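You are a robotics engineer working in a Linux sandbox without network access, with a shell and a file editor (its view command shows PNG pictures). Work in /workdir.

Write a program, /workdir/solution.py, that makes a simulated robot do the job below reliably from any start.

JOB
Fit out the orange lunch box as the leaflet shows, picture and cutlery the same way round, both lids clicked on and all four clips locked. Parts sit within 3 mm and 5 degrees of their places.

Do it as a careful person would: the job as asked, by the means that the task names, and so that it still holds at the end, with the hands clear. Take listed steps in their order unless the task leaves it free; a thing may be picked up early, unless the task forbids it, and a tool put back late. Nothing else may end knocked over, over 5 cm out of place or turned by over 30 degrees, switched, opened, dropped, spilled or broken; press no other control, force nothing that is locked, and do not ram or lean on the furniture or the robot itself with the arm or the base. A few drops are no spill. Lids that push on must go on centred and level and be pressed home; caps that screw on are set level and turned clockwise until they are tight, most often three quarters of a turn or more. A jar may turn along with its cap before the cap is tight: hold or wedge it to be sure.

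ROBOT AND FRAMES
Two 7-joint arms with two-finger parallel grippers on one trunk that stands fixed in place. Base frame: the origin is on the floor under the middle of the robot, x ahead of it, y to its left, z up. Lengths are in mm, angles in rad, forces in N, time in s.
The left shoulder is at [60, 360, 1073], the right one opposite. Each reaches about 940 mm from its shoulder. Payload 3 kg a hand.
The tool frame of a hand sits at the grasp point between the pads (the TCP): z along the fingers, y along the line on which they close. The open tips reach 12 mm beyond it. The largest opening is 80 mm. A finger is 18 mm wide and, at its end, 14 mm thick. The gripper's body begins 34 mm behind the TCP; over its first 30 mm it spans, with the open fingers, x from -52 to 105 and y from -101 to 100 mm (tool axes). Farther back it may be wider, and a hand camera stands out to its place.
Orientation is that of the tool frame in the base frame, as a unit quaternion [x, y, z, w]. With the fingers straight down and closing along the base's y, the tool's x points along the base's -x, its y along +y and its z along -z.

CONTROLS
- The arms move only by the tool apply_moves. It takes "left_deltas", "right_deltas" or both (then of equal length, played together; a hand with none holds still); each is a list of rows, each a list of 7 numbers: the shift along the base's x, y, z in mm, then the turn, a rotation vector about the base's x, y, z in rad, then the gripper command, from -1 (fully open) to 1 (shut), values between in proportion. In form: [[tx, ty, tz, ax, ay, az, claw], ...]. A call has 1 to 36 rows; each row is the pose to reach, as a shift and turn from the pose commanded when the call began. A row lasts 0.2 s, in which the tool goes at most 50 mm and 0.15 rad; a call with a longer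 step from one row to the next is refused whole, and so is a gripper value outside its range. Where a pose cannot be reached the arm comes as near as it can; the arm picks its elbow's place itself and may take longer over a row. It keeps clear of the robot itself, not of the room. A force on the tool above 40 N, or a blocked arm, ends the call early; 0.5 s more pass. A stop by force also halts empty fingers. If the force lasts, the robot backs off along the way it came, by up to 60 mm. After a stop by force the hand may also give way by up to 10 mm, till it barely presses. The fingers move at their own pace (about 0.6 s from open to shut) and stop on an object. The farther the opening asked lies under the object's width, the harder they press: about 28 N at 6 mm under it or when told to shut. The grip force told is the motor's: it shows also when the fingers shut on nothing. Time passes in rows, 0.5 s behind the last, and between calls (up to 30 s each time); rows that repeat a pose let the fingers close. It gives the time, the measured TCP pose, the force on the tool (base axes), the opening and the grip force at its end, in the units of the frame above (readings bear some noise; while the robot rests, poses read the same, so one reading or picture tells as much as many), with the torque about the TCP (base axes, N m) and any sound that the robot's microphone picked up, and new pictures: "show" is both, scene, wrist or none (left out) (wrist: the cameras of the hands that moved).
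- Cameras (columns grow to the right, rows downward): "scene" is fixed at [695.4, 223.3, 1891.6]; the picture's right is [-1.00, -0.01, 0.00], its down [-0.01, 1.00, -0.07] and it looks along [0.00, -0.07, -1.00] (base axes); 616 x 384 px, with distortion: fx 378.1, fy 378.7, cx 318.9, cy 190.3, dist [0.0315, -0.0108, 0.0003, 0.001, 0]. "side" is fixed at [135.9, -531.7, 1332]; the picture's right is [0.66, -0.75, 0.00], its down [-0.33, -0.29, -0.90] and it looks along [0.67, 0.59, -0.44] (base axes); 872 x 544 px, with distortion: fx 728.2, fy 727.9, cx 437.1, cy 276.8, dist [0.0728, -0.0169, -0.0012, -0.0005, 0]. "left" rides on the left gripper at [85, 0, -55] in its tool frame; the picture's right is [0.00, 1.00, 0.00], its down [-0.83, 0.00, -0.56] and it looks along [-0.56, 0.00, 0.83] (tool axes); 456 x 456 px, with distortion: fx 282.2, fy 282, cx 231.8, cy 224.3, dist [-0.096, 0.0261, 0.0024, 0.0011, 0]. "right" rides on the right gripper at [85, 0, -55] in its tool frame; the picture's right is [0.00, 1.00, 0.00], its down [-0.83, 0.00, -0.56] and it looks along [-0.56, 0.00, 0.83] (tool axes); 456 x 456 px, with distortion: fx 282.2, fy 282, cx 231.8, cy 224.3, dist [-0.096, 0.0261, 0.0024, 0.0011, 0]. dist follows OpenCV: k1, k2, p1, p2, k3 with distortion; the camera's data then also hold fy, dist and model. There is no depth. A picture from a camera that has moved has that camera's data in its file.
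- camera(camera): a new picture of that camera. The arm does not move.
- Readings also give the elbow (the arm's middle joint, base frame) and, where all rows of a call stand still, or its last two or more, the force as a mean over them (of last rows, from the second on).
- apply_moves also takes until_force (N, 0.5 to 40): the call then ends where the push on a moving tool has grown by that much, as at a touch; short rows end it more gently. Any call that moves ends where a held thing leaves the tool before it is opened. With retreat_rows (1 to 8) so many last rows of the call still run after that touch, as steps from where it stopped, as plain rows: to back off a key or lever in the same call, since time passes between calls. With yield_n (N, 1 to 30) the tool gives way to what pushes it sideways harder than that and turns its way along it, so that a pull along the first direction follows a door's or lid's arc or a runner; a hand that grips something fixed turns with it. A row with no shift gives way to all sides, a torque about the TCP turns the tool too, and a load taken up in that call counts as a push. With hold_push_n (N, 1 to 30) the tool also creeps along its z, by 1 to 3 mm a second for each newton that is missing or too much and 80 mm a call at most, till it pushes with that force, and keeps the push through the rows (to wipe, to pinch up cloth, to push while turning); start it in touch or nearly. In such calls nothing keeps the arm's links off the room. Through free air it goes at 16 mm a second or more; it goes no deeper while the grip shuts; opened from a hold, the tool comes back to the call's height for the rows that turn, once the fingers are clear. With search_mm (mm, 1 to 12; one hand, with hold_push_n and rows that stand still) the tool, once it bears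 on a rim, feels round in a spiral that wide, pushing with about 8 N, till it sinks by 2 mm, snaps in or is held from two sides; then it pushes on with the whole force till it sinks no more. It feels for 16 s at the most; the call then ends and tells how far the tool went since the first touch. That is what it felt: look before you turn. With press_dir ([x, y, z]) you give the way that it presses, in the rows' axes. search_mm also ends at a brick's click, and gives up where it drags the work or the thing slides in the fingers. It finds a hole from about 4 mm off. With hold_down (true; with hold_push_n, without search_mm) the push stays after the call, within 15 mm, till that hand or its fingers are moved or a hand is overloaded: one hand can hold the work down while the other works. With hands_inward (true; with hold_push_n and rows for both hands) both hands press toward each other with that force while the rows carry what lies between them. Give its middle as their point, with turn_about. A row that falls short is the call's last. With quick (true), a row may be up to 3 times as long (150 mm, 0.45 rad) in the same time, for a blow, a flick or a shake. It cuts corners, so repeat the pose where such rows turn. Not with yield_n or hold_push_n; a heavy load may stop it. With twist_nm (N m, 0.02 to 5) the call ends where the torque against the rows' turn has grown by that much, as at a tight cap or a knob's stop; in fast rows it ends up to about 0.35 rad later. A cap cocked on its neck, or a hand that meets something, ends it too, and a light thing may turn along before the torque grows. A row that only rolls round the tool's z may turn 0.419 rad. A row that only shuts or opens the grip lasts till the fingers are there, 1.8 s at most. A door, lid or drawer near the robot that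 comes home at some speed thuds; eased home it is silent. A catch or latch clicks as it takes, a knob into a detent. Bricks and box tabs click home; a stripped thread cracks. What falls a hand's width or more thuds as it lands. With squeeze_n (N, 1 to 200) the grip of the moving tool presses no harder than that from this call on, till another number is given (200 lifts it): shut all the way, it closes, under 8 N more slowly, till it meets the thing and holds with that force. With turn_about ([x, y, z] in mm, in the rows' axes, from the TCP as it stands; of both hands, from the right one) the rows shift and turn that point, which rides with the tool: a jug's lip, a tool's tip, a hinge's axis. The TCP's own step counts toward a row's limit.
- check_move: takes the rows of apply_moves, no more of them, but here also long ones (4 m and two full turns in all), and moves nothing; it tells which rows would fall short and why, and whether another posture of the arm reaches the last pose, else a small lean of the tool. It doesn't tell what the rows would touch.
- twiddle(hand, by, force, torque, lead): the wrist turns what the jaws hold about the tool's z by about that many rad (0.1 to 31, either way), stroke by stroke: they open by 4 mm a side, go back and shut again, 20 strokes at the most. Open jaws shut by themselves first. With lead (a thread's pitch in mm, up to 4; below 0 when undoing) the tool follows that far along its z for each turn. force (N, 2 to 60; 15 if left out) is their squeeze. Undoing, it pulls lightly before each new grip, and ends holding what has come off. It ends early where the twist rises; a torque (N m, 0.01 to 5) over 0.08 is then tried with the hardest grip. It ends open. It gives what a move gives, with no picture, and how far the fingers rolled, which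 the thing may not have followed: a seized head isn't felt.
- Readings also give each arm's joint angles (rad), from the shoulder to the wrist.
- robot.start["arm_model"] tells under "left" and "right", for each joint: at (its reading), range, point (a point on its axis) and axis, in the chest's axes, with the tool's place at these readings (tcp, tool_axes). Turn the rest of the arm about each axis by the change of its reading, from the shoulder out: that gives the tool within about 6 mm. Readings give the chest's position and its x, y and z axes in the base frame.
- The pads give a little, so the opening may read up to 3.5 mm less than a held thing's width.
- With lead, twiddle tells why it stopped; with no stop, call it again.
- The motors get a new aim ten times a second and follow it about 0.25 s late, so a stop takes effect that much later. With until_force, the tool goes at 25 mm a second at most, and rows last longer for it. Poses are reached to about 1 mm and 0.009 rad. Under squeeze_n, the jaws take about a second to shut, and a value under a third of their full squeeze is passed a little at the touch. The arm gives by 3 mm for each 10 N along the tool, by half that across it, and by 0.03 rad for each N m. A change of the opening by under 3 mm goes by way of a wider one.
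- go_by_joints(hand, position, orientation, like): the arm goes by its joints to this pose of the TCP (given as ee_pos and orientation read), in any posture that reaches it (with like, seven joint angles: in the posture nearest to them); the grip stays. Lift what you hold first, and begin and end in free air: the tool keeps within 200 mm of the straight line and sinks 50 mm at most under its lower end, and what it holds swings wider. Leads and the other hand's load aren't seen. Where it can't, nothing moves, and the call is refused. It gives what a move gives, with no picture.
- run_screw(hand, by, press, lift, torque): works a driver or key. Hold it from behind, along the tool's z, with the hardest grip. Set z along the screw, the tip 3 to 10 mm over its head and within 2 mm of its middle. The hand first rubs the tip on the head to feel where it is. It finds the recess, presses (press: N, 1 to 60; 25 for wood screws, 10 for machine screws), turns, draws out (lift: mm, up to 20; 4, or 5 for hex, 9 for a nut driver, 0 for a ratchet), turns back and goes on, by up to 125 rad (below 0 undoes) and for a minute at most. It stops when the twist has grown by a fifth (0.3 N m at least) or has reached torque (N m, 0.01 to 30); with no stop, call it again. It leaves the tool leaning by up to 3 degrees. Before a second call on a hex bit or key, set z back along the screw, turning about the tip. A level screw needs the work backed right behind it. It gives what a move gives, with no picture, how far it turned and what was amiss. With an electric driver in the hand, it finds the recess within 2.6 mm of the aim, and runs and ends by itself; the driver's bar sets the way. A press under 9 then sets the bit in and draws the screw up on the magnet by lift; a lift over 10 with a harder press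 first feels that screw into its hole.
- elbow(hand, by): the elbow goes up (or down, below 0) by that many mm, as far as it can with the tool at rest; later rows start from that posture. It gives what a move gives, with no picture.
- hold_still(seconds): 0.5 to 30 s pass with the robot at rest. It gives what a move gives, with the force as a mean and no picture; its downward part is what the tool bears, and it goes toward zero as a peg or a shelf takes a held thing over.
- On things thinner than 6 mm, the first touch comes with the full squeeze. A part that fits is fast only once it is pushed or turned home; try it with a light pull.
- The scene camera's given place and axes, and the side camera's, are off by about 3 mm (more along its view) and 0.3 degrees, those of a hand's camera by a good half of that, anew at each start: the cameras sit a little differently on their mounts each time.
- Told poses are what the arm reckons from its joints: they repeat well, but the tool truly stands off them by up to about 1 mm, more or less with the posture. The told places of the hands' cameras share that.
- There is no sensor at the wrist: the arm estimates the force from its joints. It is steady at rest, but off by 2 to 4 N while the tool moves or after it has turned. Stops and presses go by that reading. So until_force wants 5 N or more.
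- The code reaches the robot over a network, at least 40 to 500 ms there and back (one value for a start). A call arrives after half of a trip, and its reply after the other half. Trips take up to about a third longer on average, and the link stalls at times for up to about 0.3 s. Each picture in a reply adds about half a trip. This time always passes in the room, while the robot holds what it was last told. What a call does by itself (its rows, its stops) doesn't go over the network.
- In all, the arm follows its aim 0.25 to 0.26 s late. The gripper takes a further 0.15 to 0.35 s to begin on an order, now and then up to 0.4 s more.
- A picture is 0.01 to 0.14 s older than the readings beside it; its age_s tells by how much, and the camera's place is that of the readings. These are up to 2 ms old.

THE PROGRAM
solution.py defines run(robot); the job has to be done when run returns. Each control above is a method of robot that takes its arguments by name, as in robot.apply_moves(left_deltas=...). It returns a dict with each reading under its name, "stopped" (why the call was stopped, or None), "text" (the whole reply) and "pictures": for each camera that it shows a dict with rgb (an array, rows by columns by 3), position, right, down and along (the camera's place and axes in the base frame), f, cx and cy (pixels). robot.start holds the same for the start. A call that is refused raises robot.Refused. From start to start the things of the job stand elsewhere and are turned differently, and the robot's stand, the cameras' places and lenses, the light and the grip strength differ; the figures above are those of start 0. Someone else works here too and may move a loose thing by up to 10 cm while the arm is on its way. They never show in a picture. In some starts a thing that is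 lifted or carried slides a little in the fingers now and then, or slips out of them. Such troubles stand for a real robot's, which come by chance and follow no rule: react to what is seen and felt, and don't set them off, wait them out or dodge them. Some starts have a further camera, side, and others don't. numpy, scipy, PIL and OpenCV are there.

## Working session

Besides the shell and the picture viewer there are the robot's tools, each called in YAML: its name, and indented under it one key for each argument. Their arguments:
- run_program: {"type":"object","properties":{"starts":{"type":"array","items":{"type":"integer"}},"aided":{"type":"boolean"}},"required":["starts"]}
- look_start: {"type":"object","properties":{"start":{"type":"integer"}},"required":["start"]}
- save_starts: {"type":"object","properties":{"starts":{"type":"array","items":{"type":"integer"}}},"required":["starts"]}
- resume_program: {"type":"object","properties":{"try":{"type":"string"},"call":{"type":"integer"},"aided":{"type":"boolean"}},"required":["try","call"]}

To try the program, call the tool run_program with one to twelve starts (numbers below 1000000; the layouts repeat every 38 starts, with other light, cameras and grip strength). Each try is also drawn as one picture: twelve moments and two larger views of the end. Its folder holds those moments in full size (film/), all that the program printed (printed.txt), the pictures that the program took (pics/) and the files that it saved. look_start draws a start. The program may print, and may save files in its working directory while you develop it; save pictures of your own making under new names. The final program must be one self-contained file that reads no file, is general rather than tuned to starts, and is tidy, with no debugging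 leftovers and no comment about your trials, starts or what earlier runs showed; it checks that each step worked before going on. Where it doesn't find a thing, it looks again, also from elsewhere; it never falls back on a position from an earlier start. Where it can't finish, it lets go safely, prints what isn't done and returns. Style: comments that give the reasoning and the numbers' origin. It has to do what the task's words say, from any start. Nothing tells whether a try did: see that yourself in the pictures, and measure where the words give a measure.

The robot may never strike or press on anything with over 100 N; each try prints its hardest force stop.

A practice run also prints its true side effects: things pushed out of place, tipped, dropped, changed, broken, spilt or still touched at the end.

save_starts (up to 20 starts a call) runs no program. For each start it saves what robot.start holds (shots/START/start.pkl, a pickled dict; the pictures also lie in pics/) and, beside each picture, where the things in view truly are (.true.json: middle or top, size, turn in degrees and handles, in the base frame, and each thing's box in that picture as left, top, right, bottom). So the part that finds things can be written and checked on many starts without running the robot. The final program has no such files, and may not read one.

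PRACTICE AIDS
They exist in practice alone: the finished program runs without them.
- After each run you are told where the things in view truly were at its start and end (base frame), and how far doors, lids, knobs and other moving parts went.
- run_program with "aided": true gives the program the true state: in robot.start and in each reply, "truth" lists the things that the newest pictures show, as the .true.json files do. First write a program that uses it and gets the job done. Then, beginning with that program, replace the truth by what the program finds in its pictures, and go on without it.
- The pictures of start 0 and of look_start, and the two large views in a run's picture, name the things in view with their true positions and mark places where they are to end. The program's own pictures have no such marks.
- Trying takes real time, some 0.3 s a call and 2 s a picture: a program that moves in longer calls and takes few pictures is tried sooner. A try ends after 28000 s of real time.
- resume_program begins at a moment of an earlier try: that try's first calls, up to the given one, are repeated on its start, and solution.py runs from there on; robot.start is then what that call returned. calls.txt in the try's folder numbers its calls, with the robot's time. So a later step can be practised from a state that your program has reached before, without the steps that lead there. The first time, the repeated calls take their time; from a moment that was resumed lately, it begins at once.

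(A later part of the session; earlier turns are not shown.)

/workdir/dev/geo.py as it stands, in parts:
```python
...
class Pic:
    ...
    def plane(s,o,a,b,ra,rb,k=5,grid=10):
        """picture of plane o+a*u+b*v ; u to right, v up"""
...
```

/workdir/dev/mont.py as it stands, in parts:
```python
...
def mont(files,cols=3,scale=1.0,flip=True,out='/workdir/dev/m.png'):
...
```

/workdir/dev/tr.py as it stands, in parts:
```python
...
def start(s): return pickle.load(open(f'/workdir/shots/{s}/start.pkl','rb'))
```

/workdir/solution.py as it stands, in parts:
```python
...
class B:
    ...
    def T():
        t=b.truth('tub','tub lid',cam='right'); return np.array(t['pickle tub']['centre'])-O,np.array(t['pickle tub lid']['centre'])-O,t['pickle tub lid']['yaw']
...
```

View /workdir/dev/m.png

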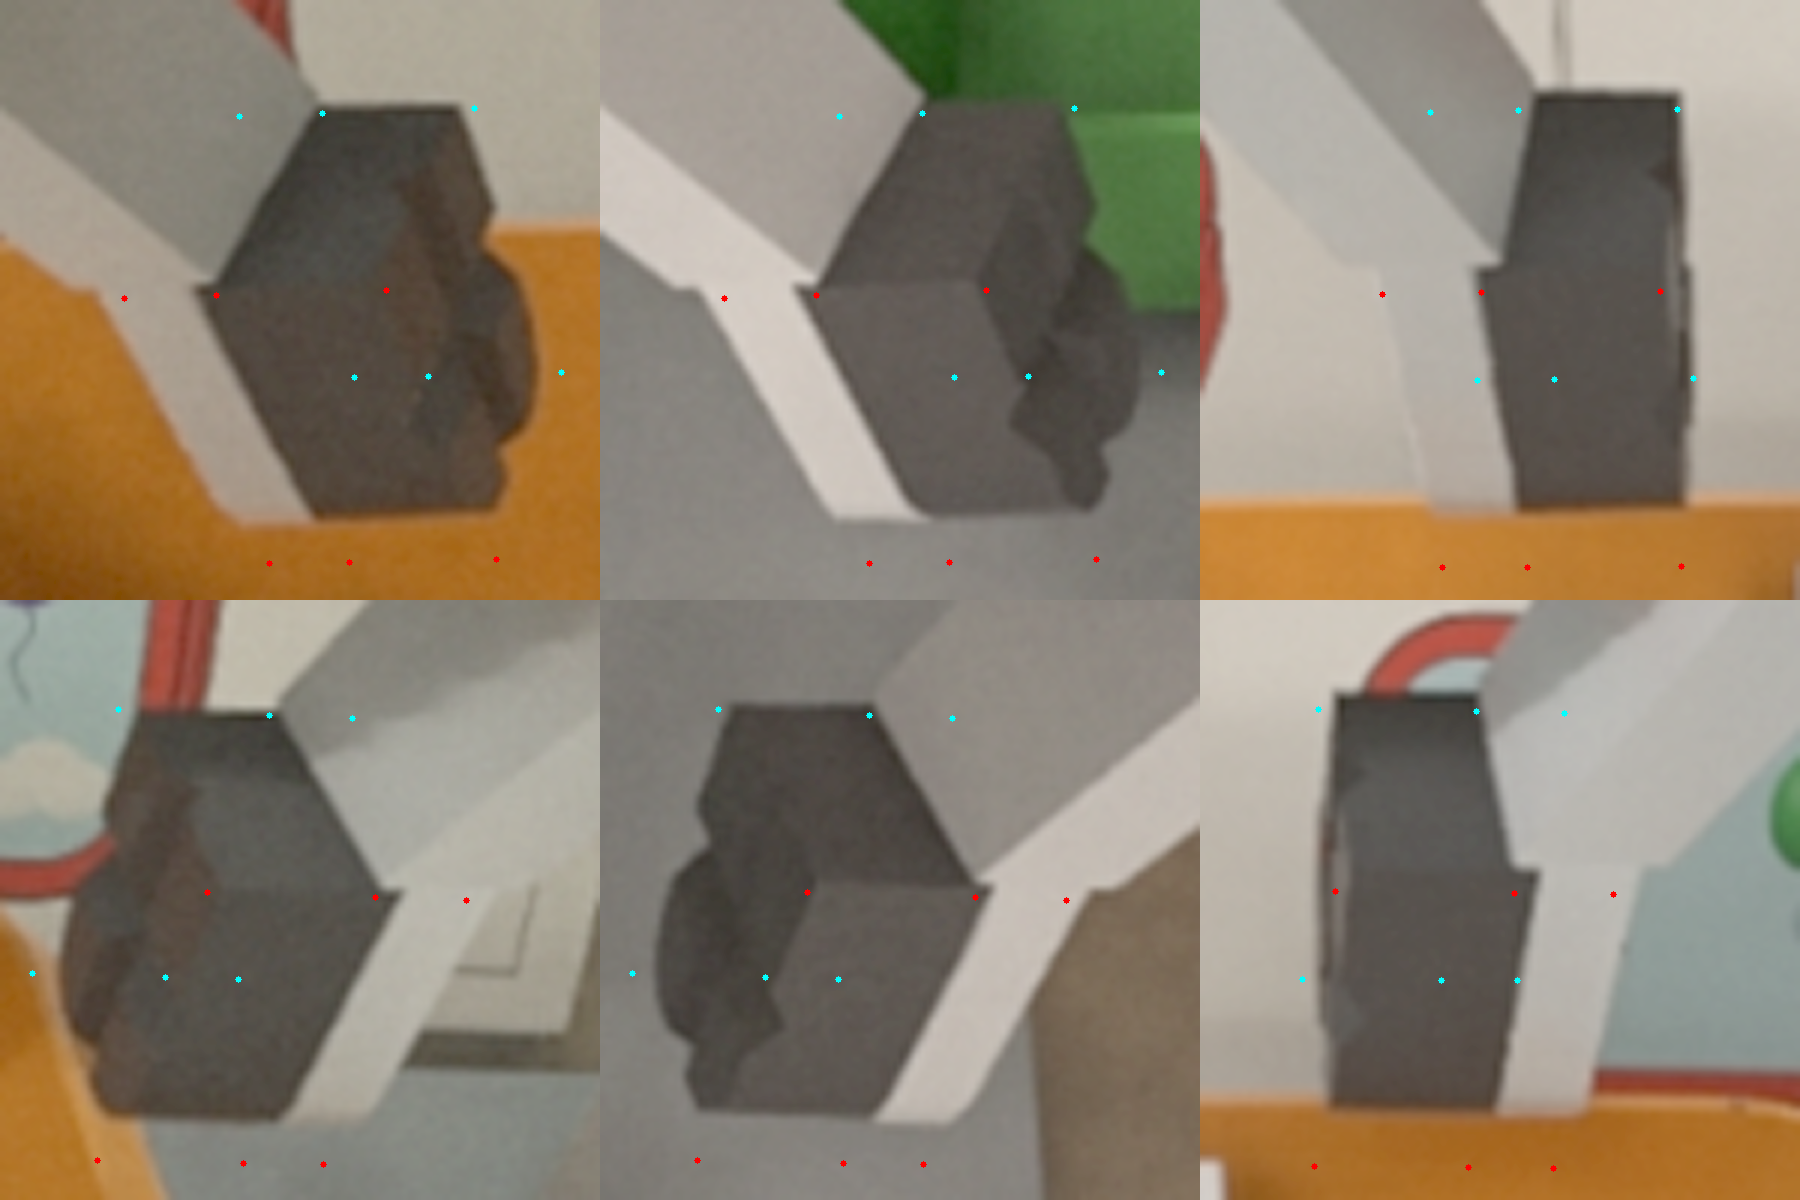

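```bash
cd /workdir; ls; ls dev runs; cat dev/geo.py dev/tr.py dev/lib0.py dev/kin.py dev/mont.py; cat solution.py
```

```text
dev
pics
runs
shots
solution.py
start0
dev:
geo.py
kin.py
leaf.py
lib0.py
m.png
m1.png
mont.py
pad.py
panel1.png
panel2.png
panel3.png
panel4.png
panel5.png
panel6.png
tr.py

runs:
003_start10
004_start10
005_start10
006_start10
007_start10
008_start10
009_start23
010_start23
011_start23
012_start7
import numpy as np, cv2, json
class Pic:
    def __init__(s,f):
        if isinstance(f,str):
            j=json.load(open(f[:-4]+'.json')); s.im=cv2.imread(f)
        else:
            j=f; s.im=np.ascontiguousarray(f['rgb'][:,:,::-1])
        s.j=j; s.C=np.array(j['position'],float); s.R=np.array([j['right'],j['down'],j['along']],float)
        u,_,vt=np.linalg.svd(s.R); s.R=u@vt
        s.K=np.array([[j['f'],0,j['cx']],[0,j.get('fy',j['f']),j['cy']],[0,0,1]]); s.d=np.array(j.get('dist',[0]*5),float)
    def proj(s,P):
        P=np.asarray(P,float); q=(P-s.C)@s.R.T
        x=q[...,0]/q[...,2];y=q[...,1]/q[...,2]; r=x*x+y*y; k1,k2,p1,p2,k3=s.d
        g=1+k1*r+k2*r*r+k3*r**3
        return np.stack([(x*g+2*p1*x*y+p2*(r+2*x*x))*s.K[0,0]+s.K[0,2],(y*g+p1*(r+2*y*y)+2*p2*x*y)*s.K[1,1]+s.K[1,2]],-1)
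    def ray(s,uv):
        n=cv2.undistortPoints(np.asarray(uv,float).reshape(-1,1,2),s.K,s.d).reshape(-1,2)
        return np.c_[n,np.ones(len(n))]@s.R
    def onz(s,uv,z):
        r=s.ray(uv); return s.C+r*((z-s.C[2])/r[:,2:])
    def plane(s,o,a,b,ra,rb,k=5,grid=10):
        """picture of plane o+a*u+b*v ; u to right, v up"""
        u=np.arange(ra[0],ra[1],1/k); v=np.arange(rb[1],rb[0],-1/k)
        P=np.array(o,float)+u[None,:,None]*np.array(a,float)+v[:,None,None]*np.array(b,float)
        m=s.proj(P).astype(np.float32)
        im=cv2.remap(s.im,m[...,0],m[...,1],cv2.INTER_CUBIC)
        if grid:
            ov=im.copy()
            for g in range(int(np.ceil(ra[0]/grid))*grid,int(ra[1]),grid):
                x=int(round((g-ra[0])*k)); cv2.line(ov,(x,0),(x,im.shape[0]),(255,255,0),1)
            for g in range(int(np.ceil(rb[0]/grid))*grid,int(rb[1]),grid):
                y=int(round((rb[1]-g)*k)); cv2.line(ov,(0,y),(im.shape[1],y),(255,255,0),1)
            im=cv2.addWeighted(im,.7,ov,.3,0)
            for g in range(int(np.ceil(ra[0]/grid))*grid,int(ra[1]),grid):
                cv2.putText(im,str(g),(int((g-ra[0])*k)+1,10),0,.35,(255,255,255),1)
            for g in range(int(np.ceil(rb[0]/grid))*grid,int(rb[1]),grid):
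                cv2.putText(im,str(g),(0,int((rb[1]-g)*k)-1),0,.35,(255,255,255),1)
        return im
    def top(s,o,ra,rb,k=5,grid=10):
        return s.plane(o,[0,-1,0],[1,0,0],ra,rb,k,grid)
import json,glob,pickle
def truth(s):
    T={}
    for f in sorted(glob.glob(f'/workdir/shots/{s}/pics/*.true.json')):
        for t in json.load(open(f))['things']: T[t['name']]=t
    return T
def start(s): return pickle.load(open(f'/workdir/shots/{s}/start.pkl','rb'))
import numpy as np, cv2, pickle
np.set_printoptions(suppress=True,precision=1,linewidth=200)
from scipy.spatial.transform import Rotation as Rot
DOWN=Rot.from_quat([0,1,0,0])
def ori(yaw=0,pitch=0,roll=0):
    # pitch>0: fingers point forward (camera looks more level); yaw about z
    return Rot.from_euler('z',yaw,degrees=True)*Rot.from_euler('y',-pitch,degrees=True)*Rot.from_euler('x',roll,degrees=True)*DOWN
class B:
    def __init__(s,robot):
        s.r=robot; s.last=robot.start; s.g={h:1-s.last[h+'_grip_width']/40 for h in('left','right')}; s.O=np.array([685,135,0])
        for h in s.g:
            s.g[h]=float(np.clip(s.g[h],-1,1))
            if s.last[h+'_gripper_force']>3: s.g[h]=1
    def pos(s,h): return np.array(s.last[h+'_ee_pos'],float)
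    def rot(s,h): return Rot.from_quat(s.last[h+'_orientation'])
    def go(s,h,p=None,R=None,w=None,step=45,hold=0,v=True,**kw):
        d=np.zeros(3) if p is None else np.array(p,float)-s.pos(h)
        rv=np.zeros(3) if R is None else (R*s.rot(h).inv()).as_rotvec()
        if w is not None: s.g[h]=1-w/40
        n=int(max(1,np.ceil(np.linalg.norm(d)/step),np.ceil(np.linalg.norm(rv)/0.14)))
        n=min(n,36-hold)
        rows=[[*(d*(i+1)/n),*(rv*(i+1)/n),s.g[h]] for i in range(n)]
        rows+=[rows[-1]]*hold
        rows=[[float(x) for x in r] for r in rows]
        s.last=s.r.apply_moves(**{h+'_deltas':rows},**kw)
        if v: s.rep(h,p)
        if 'out of reach' in s.last['text'] or 'passed' in s.last['text']: print(s.last['text'][-600:]); raise SystemExit
        return s.last
    def rep(s,h,p=None):
        L=s.last
        known=('left_','right_','chest','t:','pictures')
        extra=[l[:60] for l in L['text'].split('\n') if not l.startswith(known) and 'joints allow' not in l and 'so far' not in l]
        print(L['t'],h[0],np.round(s.pos(h)-s.O,1),'F',*L[h+'_ft_force'],'w',L[h+'_grip_width'],*extra)
    def view(s,h,target,dist,R):
        cam=np.array(target,float)-R.apply([-0.5628,0,0.8265])*dist
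        p=cam-R.apply([85,0,-55])
        s.go(h,p,R)
        return s.r.camera(camera=h)
    def truth(s,*names,cam='side'):
        r=s.r.camera(camera=cam)
        T=r.get('truth',[])
        if isinstance(T,dict): T=T['things']
        out={}
        for t in T:
            out[t['name']]=t
            if any(t['name'].endswith(n) for n in names) and 'purple' not in t['name'] and 'pink' not in t['name']:
                print('  |',t['name'].replace('orange lunch box ',''),*([t['now']] if 'now' in t else [[int(x) for x in t['centre']],t.get('yaw'),'tilt',t.get('tilt')]),end='')
        print()
        return out
def frame(z,y):
    z=np.array(z,float);z/=np.linalg.norm(z);y=np.array(y,float);y-=z*(y@z);y/=np.linalg.norm(y)
    return Rot.from_matrix(np.c_[np.cross(y,z),y,z])
import numpy as np
from scipy.spatial.transform import Rotation as Rot
from tr import start
from lib0 import ori,frame
def rod(a,t):
    K=np.array([[0,-a[2],a[1]],[a[2],0,-a[0]],[-a[1],a[0],0]]); return np.eye(3)+np.sin(t)*K+(1-np.cos(t))*K@K
class Kin:
    def __init__(s,d,h):
        m=d['arm_model'][h]; s.at=np.array(m['at']); s.lim=np.array(m['range']); s.P=np.array(m['point'])+d['chest position']
        s.A=np.array(m['axis']); s.A/=np.linalg.norm(s.A,axis=1)[:,None]; s.tcp=np.array(m['tcp'])+d['chest position']; s.T=np.array(m['tool_axes']).T
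    def fk(s,q):
        R=np.eye(3);t=np.zeros(3);P=[];A=[]
        for i in range(7):
            P.append(R@s.P[i]+t);A.append(R@s.A[i])
            r=rod(s.A[i],q[i]-s.at[i]); t=t+R@(s.P[i]-r@s.P[i]); R=R@r
        return R@s.tcp+t,R@s.T,np.array(P),np.array(A)
    def ik(s,p,R,q,margin=0.05,n=60,centre=0.0):
        q=np.array(q,float); Rm=R.as_matrix(); mid=s.lim.mean(1); half=(s.lim[:,1]-s.lim[:,0])/2
        for it in range(n):
            x,T,P,A=s.fk(q)
            e=np.r_[(p-x)/300,Rot.from_matrix(Rm@T.T).as_rotvec()]
            if np.linalg.norm(e)<1e-3 and (not centre or it>n-15): return q
            J=np.r_[np.cross(A,x-P).T/300,A.T]
            Ji=J.T@np.linalg.inv(J@J.T+0.002*np.eye(6)); dq=Ji@e
            if centre and it<=n-15: dq-=centre*(np.eye(7)-Ji@J)@(((q-mid)/half)**7)
            dq*=min(1,0.4/np.abs(dq).max())
            q=np.clip(q+dq,s.lim[:,0]+margin,s.lim[:,1]-margin)
        return None
    def all(s,p,R,n=25):
        rng=np.random.default_rng(0); out=[]
        for i in range(n):
            q=s.ik(np.array(p,float),R,s.at if i==0 else rng.uniform(s.lim[:,0],s.lim[:,1]),centre=0.3)
            if q is not None and not any(np.abs(q-o).max()<0.4 for o in out): out.append(q)
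        return sorted(out,key=lambda q:-s.marg(q))
    def marg(s,q): return min((q-s.lim[:,0]).min(),(s.lim[:,1]-q).min())
d=start(10); L=Kin(d,'left'); Rr=Kin(d,'right')
np.set_printoptions(precision=2,suppress=True,linewidth=200)
import sys,cv2,numpy as np,glob,os
def mont(files,cols=3,scale=1.0,flip=True,out='/workdir/dev/m.png'):
    ims=[]
    for f in files:
        im=cv2.imread(f) if isinstance(f,str) else f
        if flip and im.shape[0]==im.shape[1]: im=im[::-1,::-1]
        im=cv2.resize(im,None,fx=scale,fy=scale,interpolation=cv2.INTER_CUBIC if scale>1 else cv2.INTER_AREA)
        if isinstance(f,str): cv2.putText(im,os.path.basename(f)[:-4],(3,14),0,0.5,(0,255,255),1)
        ims.append(im)
    H=max(i.shape[0] for i in ims);W=max(i.shape[1] for i in ims)
    ims=[cv2.copyMakeBorder(i,0,H-i.shape[0],0,W-i.shape[1],0) for i in ims]
    cols=min(cols,len(ims))
    while len(ims)%cols: ims.append(ims[0]*0)
    cv2.imwrite(out,np.vstack([np.hstack(ims[i:i+cols]) for i in range(0,len(ims),cols)]))
if __name__=='__main__':
    mont(sys.argv[3:],int(sys.argv[1]),float(sys.argv[2]))
import numpy as np, cv2, pickle
np.set_printoptions(suppress=True,precision=1,linewidth=200)
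from scipy.spatial.transform import Rotation as Rot
DOWN=Rot.from_quat([0,1,0,0])
def ori(yaw=0,pitch=0,roll=0):
    # pitch>0: fingers point forward (camera looks more level); yaw about z
    return Rot.from_euler('z',yaw,degrees=True)*Rot.from_euler('y',-pitch,degrees=True)*Rot.from_euler('x',roll,degrees=True)*DOWN
class B:
    def __init__(s,robot):
        s.r=robot; s.last=robot.start; s.g={h:1-s.last[h+'_grip_width']/40 for h in('left','right')}; s.O=np.array([685,135,0])
        for h in s.g:
            s.g[h]=float(np.clip(s.g[h],-1,1))
            if s.last[h+'_gripper_force']>3: s.g[h]=1
    def pos(s,h): return np.array(s.last[h+'_ee_pos'],float)
    def rot(s,h): return Rot.from_quat(s.last[h+'_orientation'])
    def go(s,h,p=None,R=None,w=None,step=45,hold=0,v=True,**kw):
        d=np.zeros(3) if p is None else np.array(p,float)-s.pos(h)
        rv=np.zeros(3) if R is None else (R*s.rot(h).inv()).as_rotvec()
        if w is not None: s.g[h]=1-w/40
        n=int(max(1,np.ceil(np.linalg.norm(d)/step),np.ceil(np.linalg.norm(rv)/0.14)))
        n=min(n,36-hold)
        rows=[[*(d*(i+1)/n),*(rv*(i+1)/n),s.g[h]] for i in range(n)]
        rows+=[rows[-1]]*hold
        rows=[[float(x) for x in r] for r in rows]
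        s.last=s.r.apply_moves(**{h+'_deltas':rows},**kw)
        if v: s.rep(h,p)
        if 'out of reach' in s.last['text'] or 'passed' in s.last['text']: print(s.last['text'][-600:]); raise SystemExit
        return s.last
    def rep(s,h,p=None):
        L=s.last
        known=('left_','right_','chest','t:','pictures')
        extra=[l[:60] for l in L['text'].split('\n') if not l.startswith(known) and 'joints allow' not in l and 'so far' not in l]
        print(L['t'],h[0],np.round(s.pos(h)-s.O,1),'F',*L[h+'_ft_force'],'w',L[h+'_grip_width'],*extra)
    def view(s,h,target,dist,R):
        cam=np.array(target,float)-R.apply([-0.5628,0,0.8265])*dist
        p=cam-R.apply([85,0,-55])
        s.go(h,p,R)
        return s.r.camera(camera=h)
    def truth(s,*names,cam='side'):
        r=s.r.camera(camera=cam)
        T=r.get('truth',[])
        if isinstance(T,dict): T=T['things']
        out={}
        for t in T:
            out[t['name']]=t
            if any(t['name'].endswith(n) for n in names) and 'purple' not in t['name'] and 'pink' not in t['name']:
                print('  |',t['name'].replace('orange lunch box ',''),*([t['now']] if 'now' in t else [[int(x) for x in t['centre']],t.get('yaw'),'tilt',t.get('tilt')]),end='')
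        print()
        return out
def frame(z,y):
    z=np.array(z,float);z/=np.linalg.norm(z);y=np.array(y,float);y-=z*(y@z);y/=np.linalg.norm(y)
    return Rot.from_matrix(np.c_[np.cross(y,z),y,z])
def run(robot):
    b=B(robot)
    X,Y=685,135; O=np.array([X,Y,0.]); b.O=O
    def go(p=None,R=None,v=False,**k): return b.go('right',None if p is None else O+p,R,v=v,**k)
    def fine(p,R,**k):
        go(p,R,hold=1,**k); go(p,R,hold=1)
    def T():
        t=b.truth('tub','tub lid',cam='right'); return np.array(t['pickle tub']['centre'])-O,np.array(t['pickle tub lid']['centre'])-O,t['pickle tub lid']['yaw']
    fine([30,-349,840],ori(85),w=70)
    c,l,yaw=T()
    R=ori((yaw+90+45)%180-45)
    fine(l+[0,0,50],R)
    go(l+[0,0,12],R,step=4,until_force=6)
    go(w=0,v=True)
    go(l+[0,0,100],R,step=15)
    go([-60,-250,900],ori(90,0),step=25,hold=1)
    go([-60,-250,900],ori(80,60),step=25,hold=1)
    b.go('left',[560,100,950],ori(-90))
    b.view('left',O+[-60,-250,900],150,ori(-70,60))
    go([-60,-250,900],ori(90,0),step=25,hold=1)
    b.go('left',[560,200,950],ori(-90))
    R=ori(0)
    for off in ([3,0],[0,2],[0,0]):
        fine(c+[*off,60],R)
        fine(c+[*off,42],R)
        T()
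        go(c+[*off,18],R,step=1,until_force=6,v=True)
        T()
        go(w=64,v=True)
        c,l,yaw=T()
        if off==[0,0]: break
        fine(l+[0,0,12],R)
        go(w=0)
    go(c+[0,0,60],R)
    go(w=0)
    go(c+[0,0,18],R,step=1,until_force=6,v=True)
    T()
    go(c+[0,0,18],R,step=1,until_force=20,v=True)
    go(c+[0,0,60],R)
    T()
```

```bash
cd /workdir; ls shots/0 shots/0/pics; cat shots/0/pics/*scene.true.json | head -150; cat dev/pad.py
```

```text
shots/0:
pics
start.pkl

shots/0/pics:
000_left.json
000_left.png
000_left.true.json
000_right.json
000_right.png
000_right.true.json
000_scene.json
000_scene.png
000_scene.true.json
000_side.json
000_side.png
000_side.true.json
{"time_s": 0.0, "things": [{"name": "lunch box divider", "centre": [780.0, 25.0, 791.0], "size": [3.0, 102.0, 44.0], "yaw": -90.0, "tilt": 0, "foot_top_z": [769.0, 813.0], "box": [271, 148, 306, 151]}, {"name": "pickle tub", "centre": [807.0, -265.0, 776.0], "size": [51.0, 73.0, 32.0], "yaw": -58.0, "tilt": 0, "foot_top_z": [760.0, 792.0], "box": [268, 41, 294, 68]}, {"name": "small spoon", "centre": [747.0, -100.0, 784.0], "size": [90.0, 24.0, 6.0], "yaw": -90.0, "tilt": 0, "foot_top_z": [781.0, 787.0], "box": [297, 93, 305, 124]}, {"name": "small fork", "centre": [705.0, -100.0, 783.0], "size": [90.0, 21.0, 4.0], "yaw": -90.0, "tilt": 0, "foot_top_z": [781.0, 785.0], "box": [312, 94, 318, 124]}, {"name": "pickle tub lid", "centre": [854.0, -112.0, 775.0], "size": [54.0, 76.0, 12.0], "yaw": 171.0, "tilt": 0, "foot_top_z": [769.0, 781.0], "box": [255, 92, 275, 118]}, {"name": "balloon lunch box lid", "centre": [775.0, 435.0, 799.0], "size": [204.0, 126.0, 10.0], "yaw": -90.0, "tilt": 0, "foot_top_z": [794.0, 804.0], "box": [266, 255, 312, 329]}, {"name": "orange lunch box near side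 clip", "centre": [700.0, 435.0, 805.0], "handles": [[695.0, 435.0, 811.0]], "moves": "turns", "axis": [0.0, 1.0, 0.0], "pivot": [710.0, 435.0, 801.0], "now": 110.0, "shut_open": [0.0, 110.0], "box": [312, 273, 319, 311]}, {"name": "purple lunch box left end clip", "centre": [795.0, -430.0, 932.0], "handles": [[794.0, -427.0, 924.0]], "moves": "turns", "axis": [1.0, 0.05, 0.0], "pivot": [795.0, -430.0, 942.0], "now": -0.0, "shut_open": [0.0, 110.0]}, {"name": "orange lunch box right end clip", "centre": [775.0, 321.0, 805.0], "handles": [[775.0, 316.0, 811.0]], "moves": "turns", "axis": [-1.0, 0.0, 0.0], "pivot": [775.0, 331.0, 801.0], "now": 110.0, "shut_open": [0.0, 110.0], "box": [280, 248, 299, 255]}, {"name": "purple lunch box near side clip", "centre": [735.0, -534.0, 932.0], "handles": [[732.0, -534.0, 924.0]], "moves": "turns", "axis": [-0.05, 1.0, 0.0], "pivot": [736.0, -533.0, 942.0], "now": -0.0, "shut_open": [0.0, 110.0]}, {"name": "lunch box work board", "centre": [765.0, 185.0, 779.0], "size": [760.0, 210.0, 39.0], "yaw": -90.0, "tilt": 0, "foot_top_z": [760.0, 799.0], "box": [257, 79, 330, 335]}, {"name": "orange lunch box", "centre": [785.0, 185.0, 794.0], "size": [203.0, 125.0, 50.0], "yaw": -90.0, "tilt": 0, "foot_top_z": [769.0, 819.0], "box": [264, 168, 308, 239]}, {"name": "purple lunch box lid", "centre": [800.0, -530.0, 941.0], "size": [196.0, 124.0, 10.0], "yaw": -87.0, "tilt": 0, "foot_top_z": [936.0, 945.0]}, {"name": "orange lunch box far side clip", "centre": [850.0, 435.0, 805.0], "handles": [[855.0, 435.0, 811.0]], "moves": "turns", "axis": [0.0, -1.0, 0.0], "pivot": [840.0, 435.0, 801.0], "now": 110.0, "shut_open": [0.0, 110.0], "box": [259, 273, 267, 311]}, {"name": "orange lunch box left end clip", "centre": [775.0, 548.0, 805.0], "handles":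 [[775.0, 554.0, 811.0]], "moves": "turns", "axis": [1.0, 0.0, 0.0], "pivot": [775.0, 539.0, 801.0], "now": 110.0, "shut_open": [0.0, 110.0], "box": [279, 329, 298, 337]}, {"name": "purple lunch box", "centre": [800.0, -530.0, 915.0], "size": [195.0, 123.0, 50.0], "yaw": -87.0, "tilt": 0, "foot_top_z": [890.0, 940.0]}]}from geo import *
ims=[]
for f,w in [('../runs/004_start10/pics/037_left.png',80),('../runs/004_start10/pics/055_right.png',80),('../runs/009_start23/pics/017_left.png',14.3)]:
    p=Pic(f); p.C=np.array([85,0,-55.]); p.R=np.array([[0,1,0],[-.8265,0,-.5629],[-.5629,0,.8265]])
    for sg in (1,-1):
        c=p.proj([0,sg*(w/2+10),0]).round().astype(int); k=6
        im=cv2.resize(p.im[c[1]-50:c[1]+50,c[0]-50:c[0]+50],None,fx=k,fy=k,interpolation=cv2.INTER_CUBIC)
        im=(255*(im/255)**0.6).astype(np.uint8)
        for x in(-9,9):
            for y in (0,9,14):
                for z in(-6,12):
                    q=(p.proj([x,sg*(w/2+y),z])-c+50.5)*k
                    cv2.circle(im,tuple(q.astype(int).tolist()),3,(0,0,255) if x>0 else (255,255,0),-1)
        ims.append(im[::-1,::-1])
cv2.imwrite('m.png',np.vstack([np.hstack(ims[0::2]),np.hstack(ims[1::2])]))
```

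```bash
cd /workdir; python3 dev/mont.py 3 1 runs/004_start10/pics/{028,030,035,037,039,042}_*.png; cp dev/m.png dev/m1.png;  python3 dev/mont.py 3 1 runs/004_start10/pics/{055,057,060,062,066,068}_*.png; cp dev/m.png dev/m2.png; python3 dev/mont.py 3 0.5 dev/panel?.png
```

```text
(no output)
```

View /workdir/dev/m1.png

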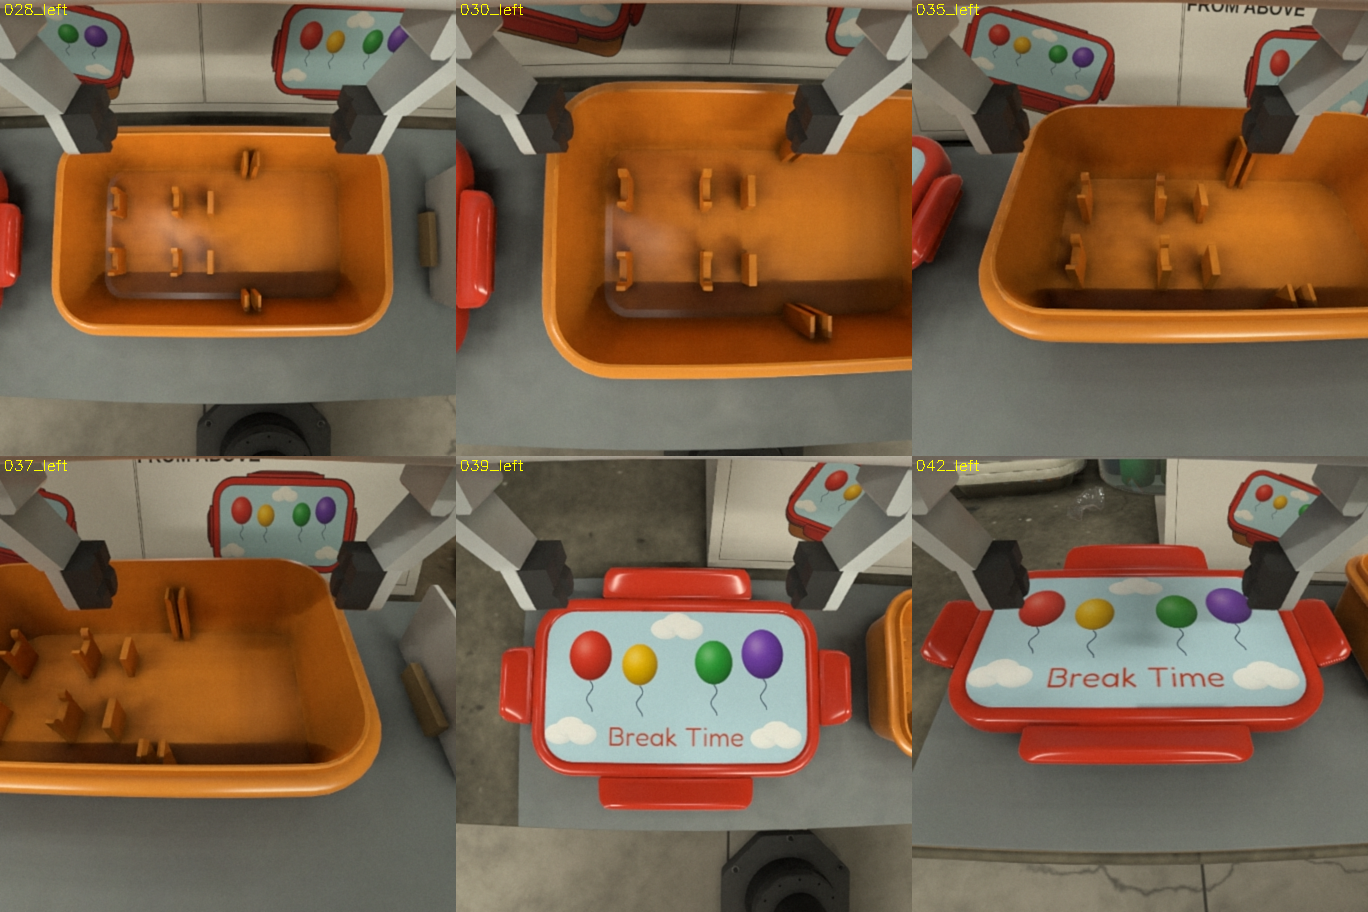

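View /workdir/dev/m2.png

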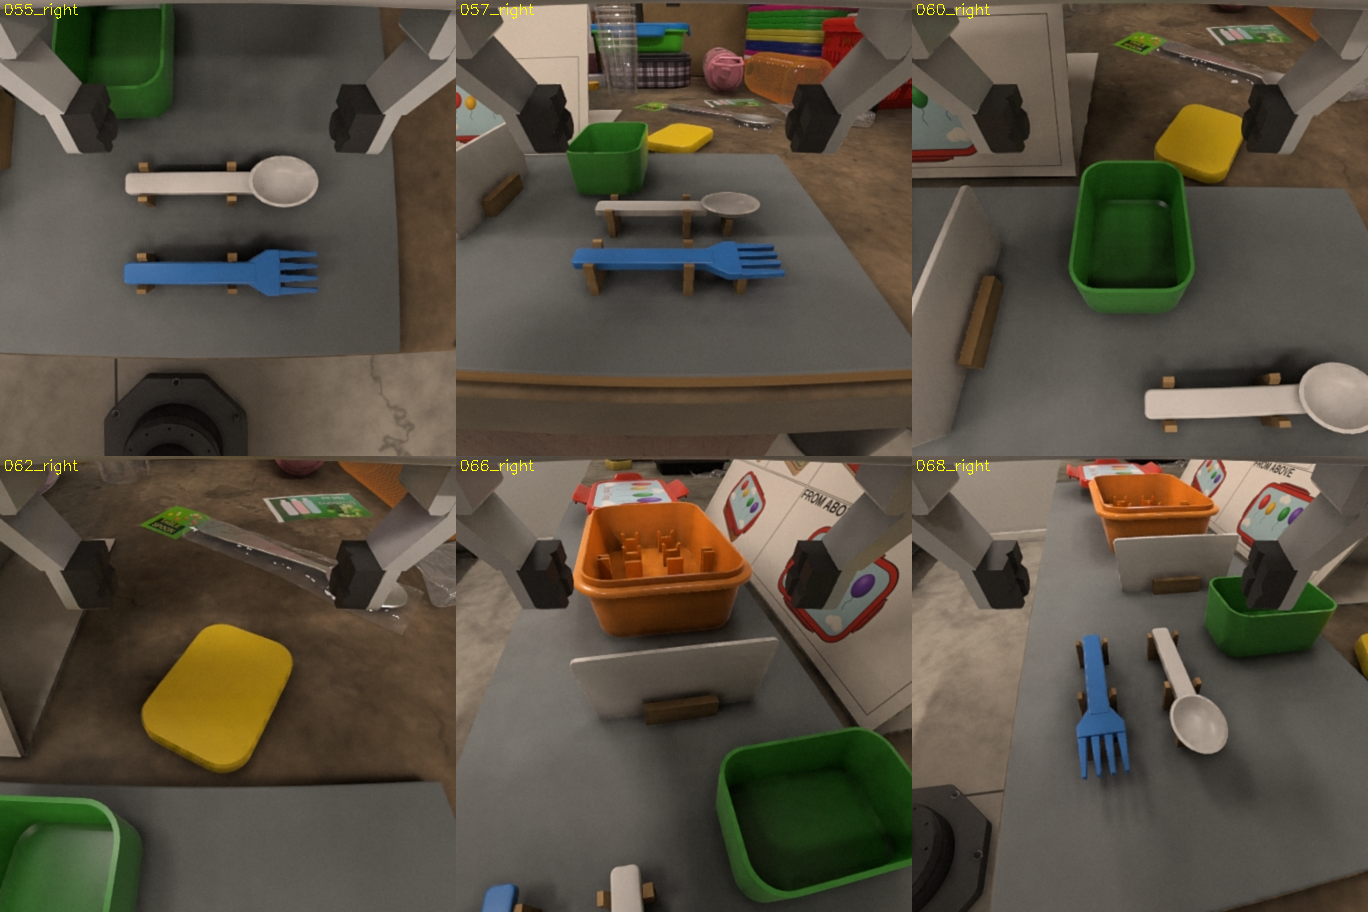

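View /workdir/dev/m.png

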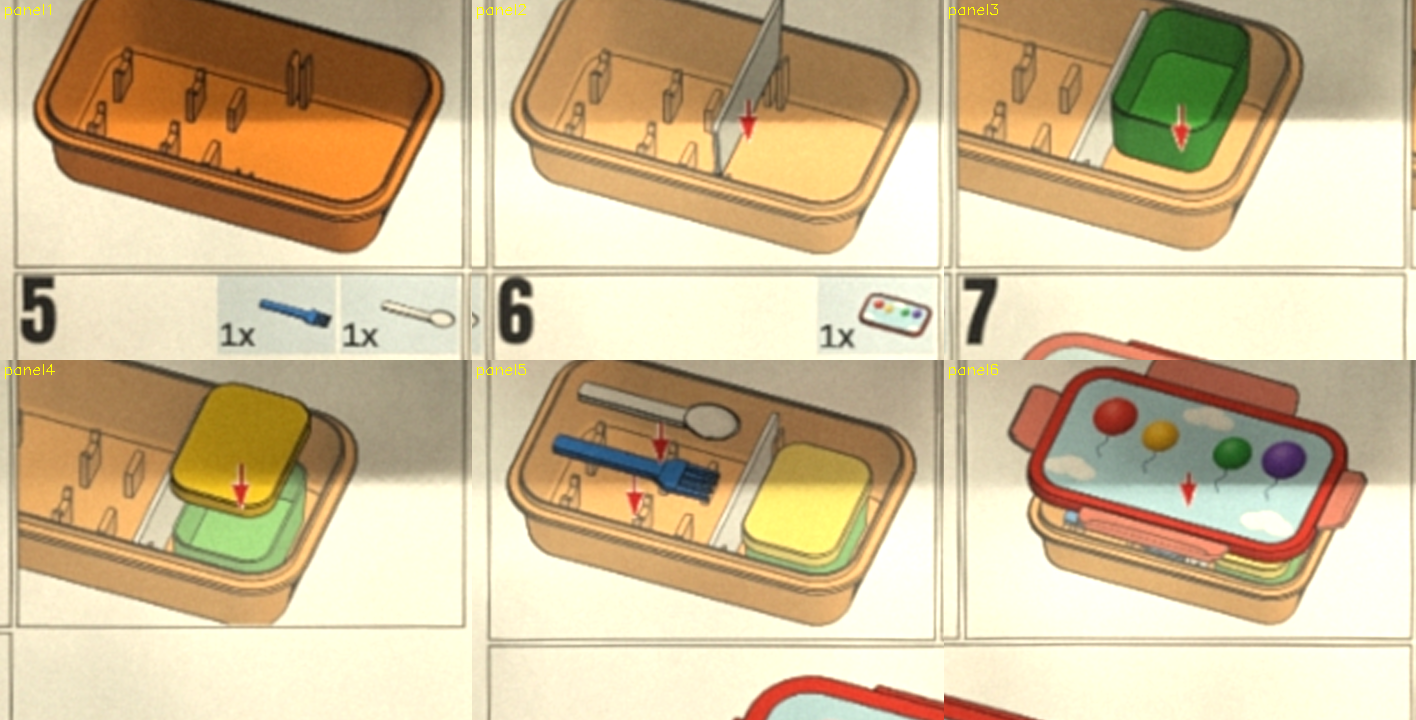

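View /workdir/start0/pics/000_side.png

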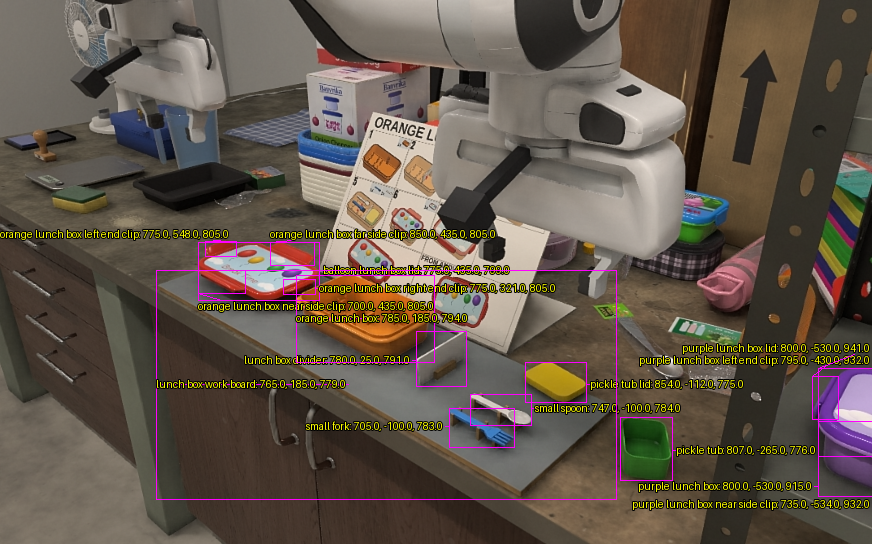

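```bash
cd /workdir/dev; cat ../shots/0/pics/000_left.json; echo; cat > pad2.py <<'E'
from geo import *
from tr import start
from scipy.spatial.transform import Rotation as Rot
ims=[];acc={1:[], -1:[]}
for s in range(38):
    d=start(s)
    for h in('left','right'):
        p=Pic(d['pictures'][h]); R=Rot.from_quat(d[h+'_orientation']).as_matrix()
        C=R.T@(p.C-d[h+'_ee_pos']); A=p.R@R
        if s<4: print(s,h,C.round(2),A.round(4).tolist(),d[h+'_grip_width'])
        p.C=C;p.R=A
        for sg in(1,-1):
            im=p.plane([9,sg*40,0],[0,sg,0],[0,0,-1],(-8,32),(-16,24),k=7,grid=0)
            acc[sg].append(im)
            if s<5: ims.append(im)
g=lambda im:(255*(im/255)**0.6).astype(np.uint8)
from mont import mont
mont([g(i) for i in ims[:18]]+[g(np.mean(acc[k],0)) for k in acc],5,1,flip=False)
E
python3 pad2.py
```

```text
{"position": [525.2, 330.4, 1150.0], "right": [-0.0014, 1.0, 0.0002], "down": [0.8265, 0.001, 0.5629], "along": [0.5629, 0.0008, -0.8265], "f": 282.2, "cx": 231.8, "cy": 224.3, "fy": 282.0, "dist": [-0.096, 0.0261, 0.0024, 0.0011, 0], "model": "radial", "age_s": 0.027}
0 left [ 84.3   0.1 -55.2] [[0.0013, 1.0, -0.0001], [-0.8265, 0.001, -0.5629], [-0.5629, 0.0009, 0.8265]] 79.9
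0 right [ 83.5   -0.17 -55.  ] [[0.0014, 1.0, 0.0002], [-0.8266, 0.0013, -0.5628], [-0.5628, 0.0006, 0.8266]] 79.9
1 left [ 84.4   0.5 -55.2] [[-0.0014, 1.0, -0.0004], [-0.8267, -0.0014, -0.5626], [-0.5626, -0.0004, 0.8267]] 79.9
1 right [ 83.99   0.8  -55.07] [[-0.0012, 1.0, -0.0004], [-0.8274, -0.0013, -0.5617], [-0.5617, -0.0003, 0.8274]] 79.9
2 left [ 84.7  -0.9 -55.3] [[-0.0006, 1.0, -0.0011], [-0.8274, -0.0011, -0.5616], [-0.5616, 0.0005, 0.8274]] 80.0
2 right [ 84.5   -1.33 -55.  ] [[-0.0005, 1.0, -0.0001], [-0.8269, -0.0005, -0.5623], [-0.5623, -0.0002, 0.8269]] 80.0
3 left [ 84.4   0.3 -55.1] [[-0.0002, 1.0, -0.0004], [-0.8265, -0.0004, -0.5629], [-0.5629, 0.0003, 0.8265]] 79.9
3 right [ 83.8   0.1 -55. ] [[-0.001, 1.0, -0.0004], [-0.8263, -0.0011, -0.5633], [-0.5633, -0.0003, 0.8263]] 79.9
```

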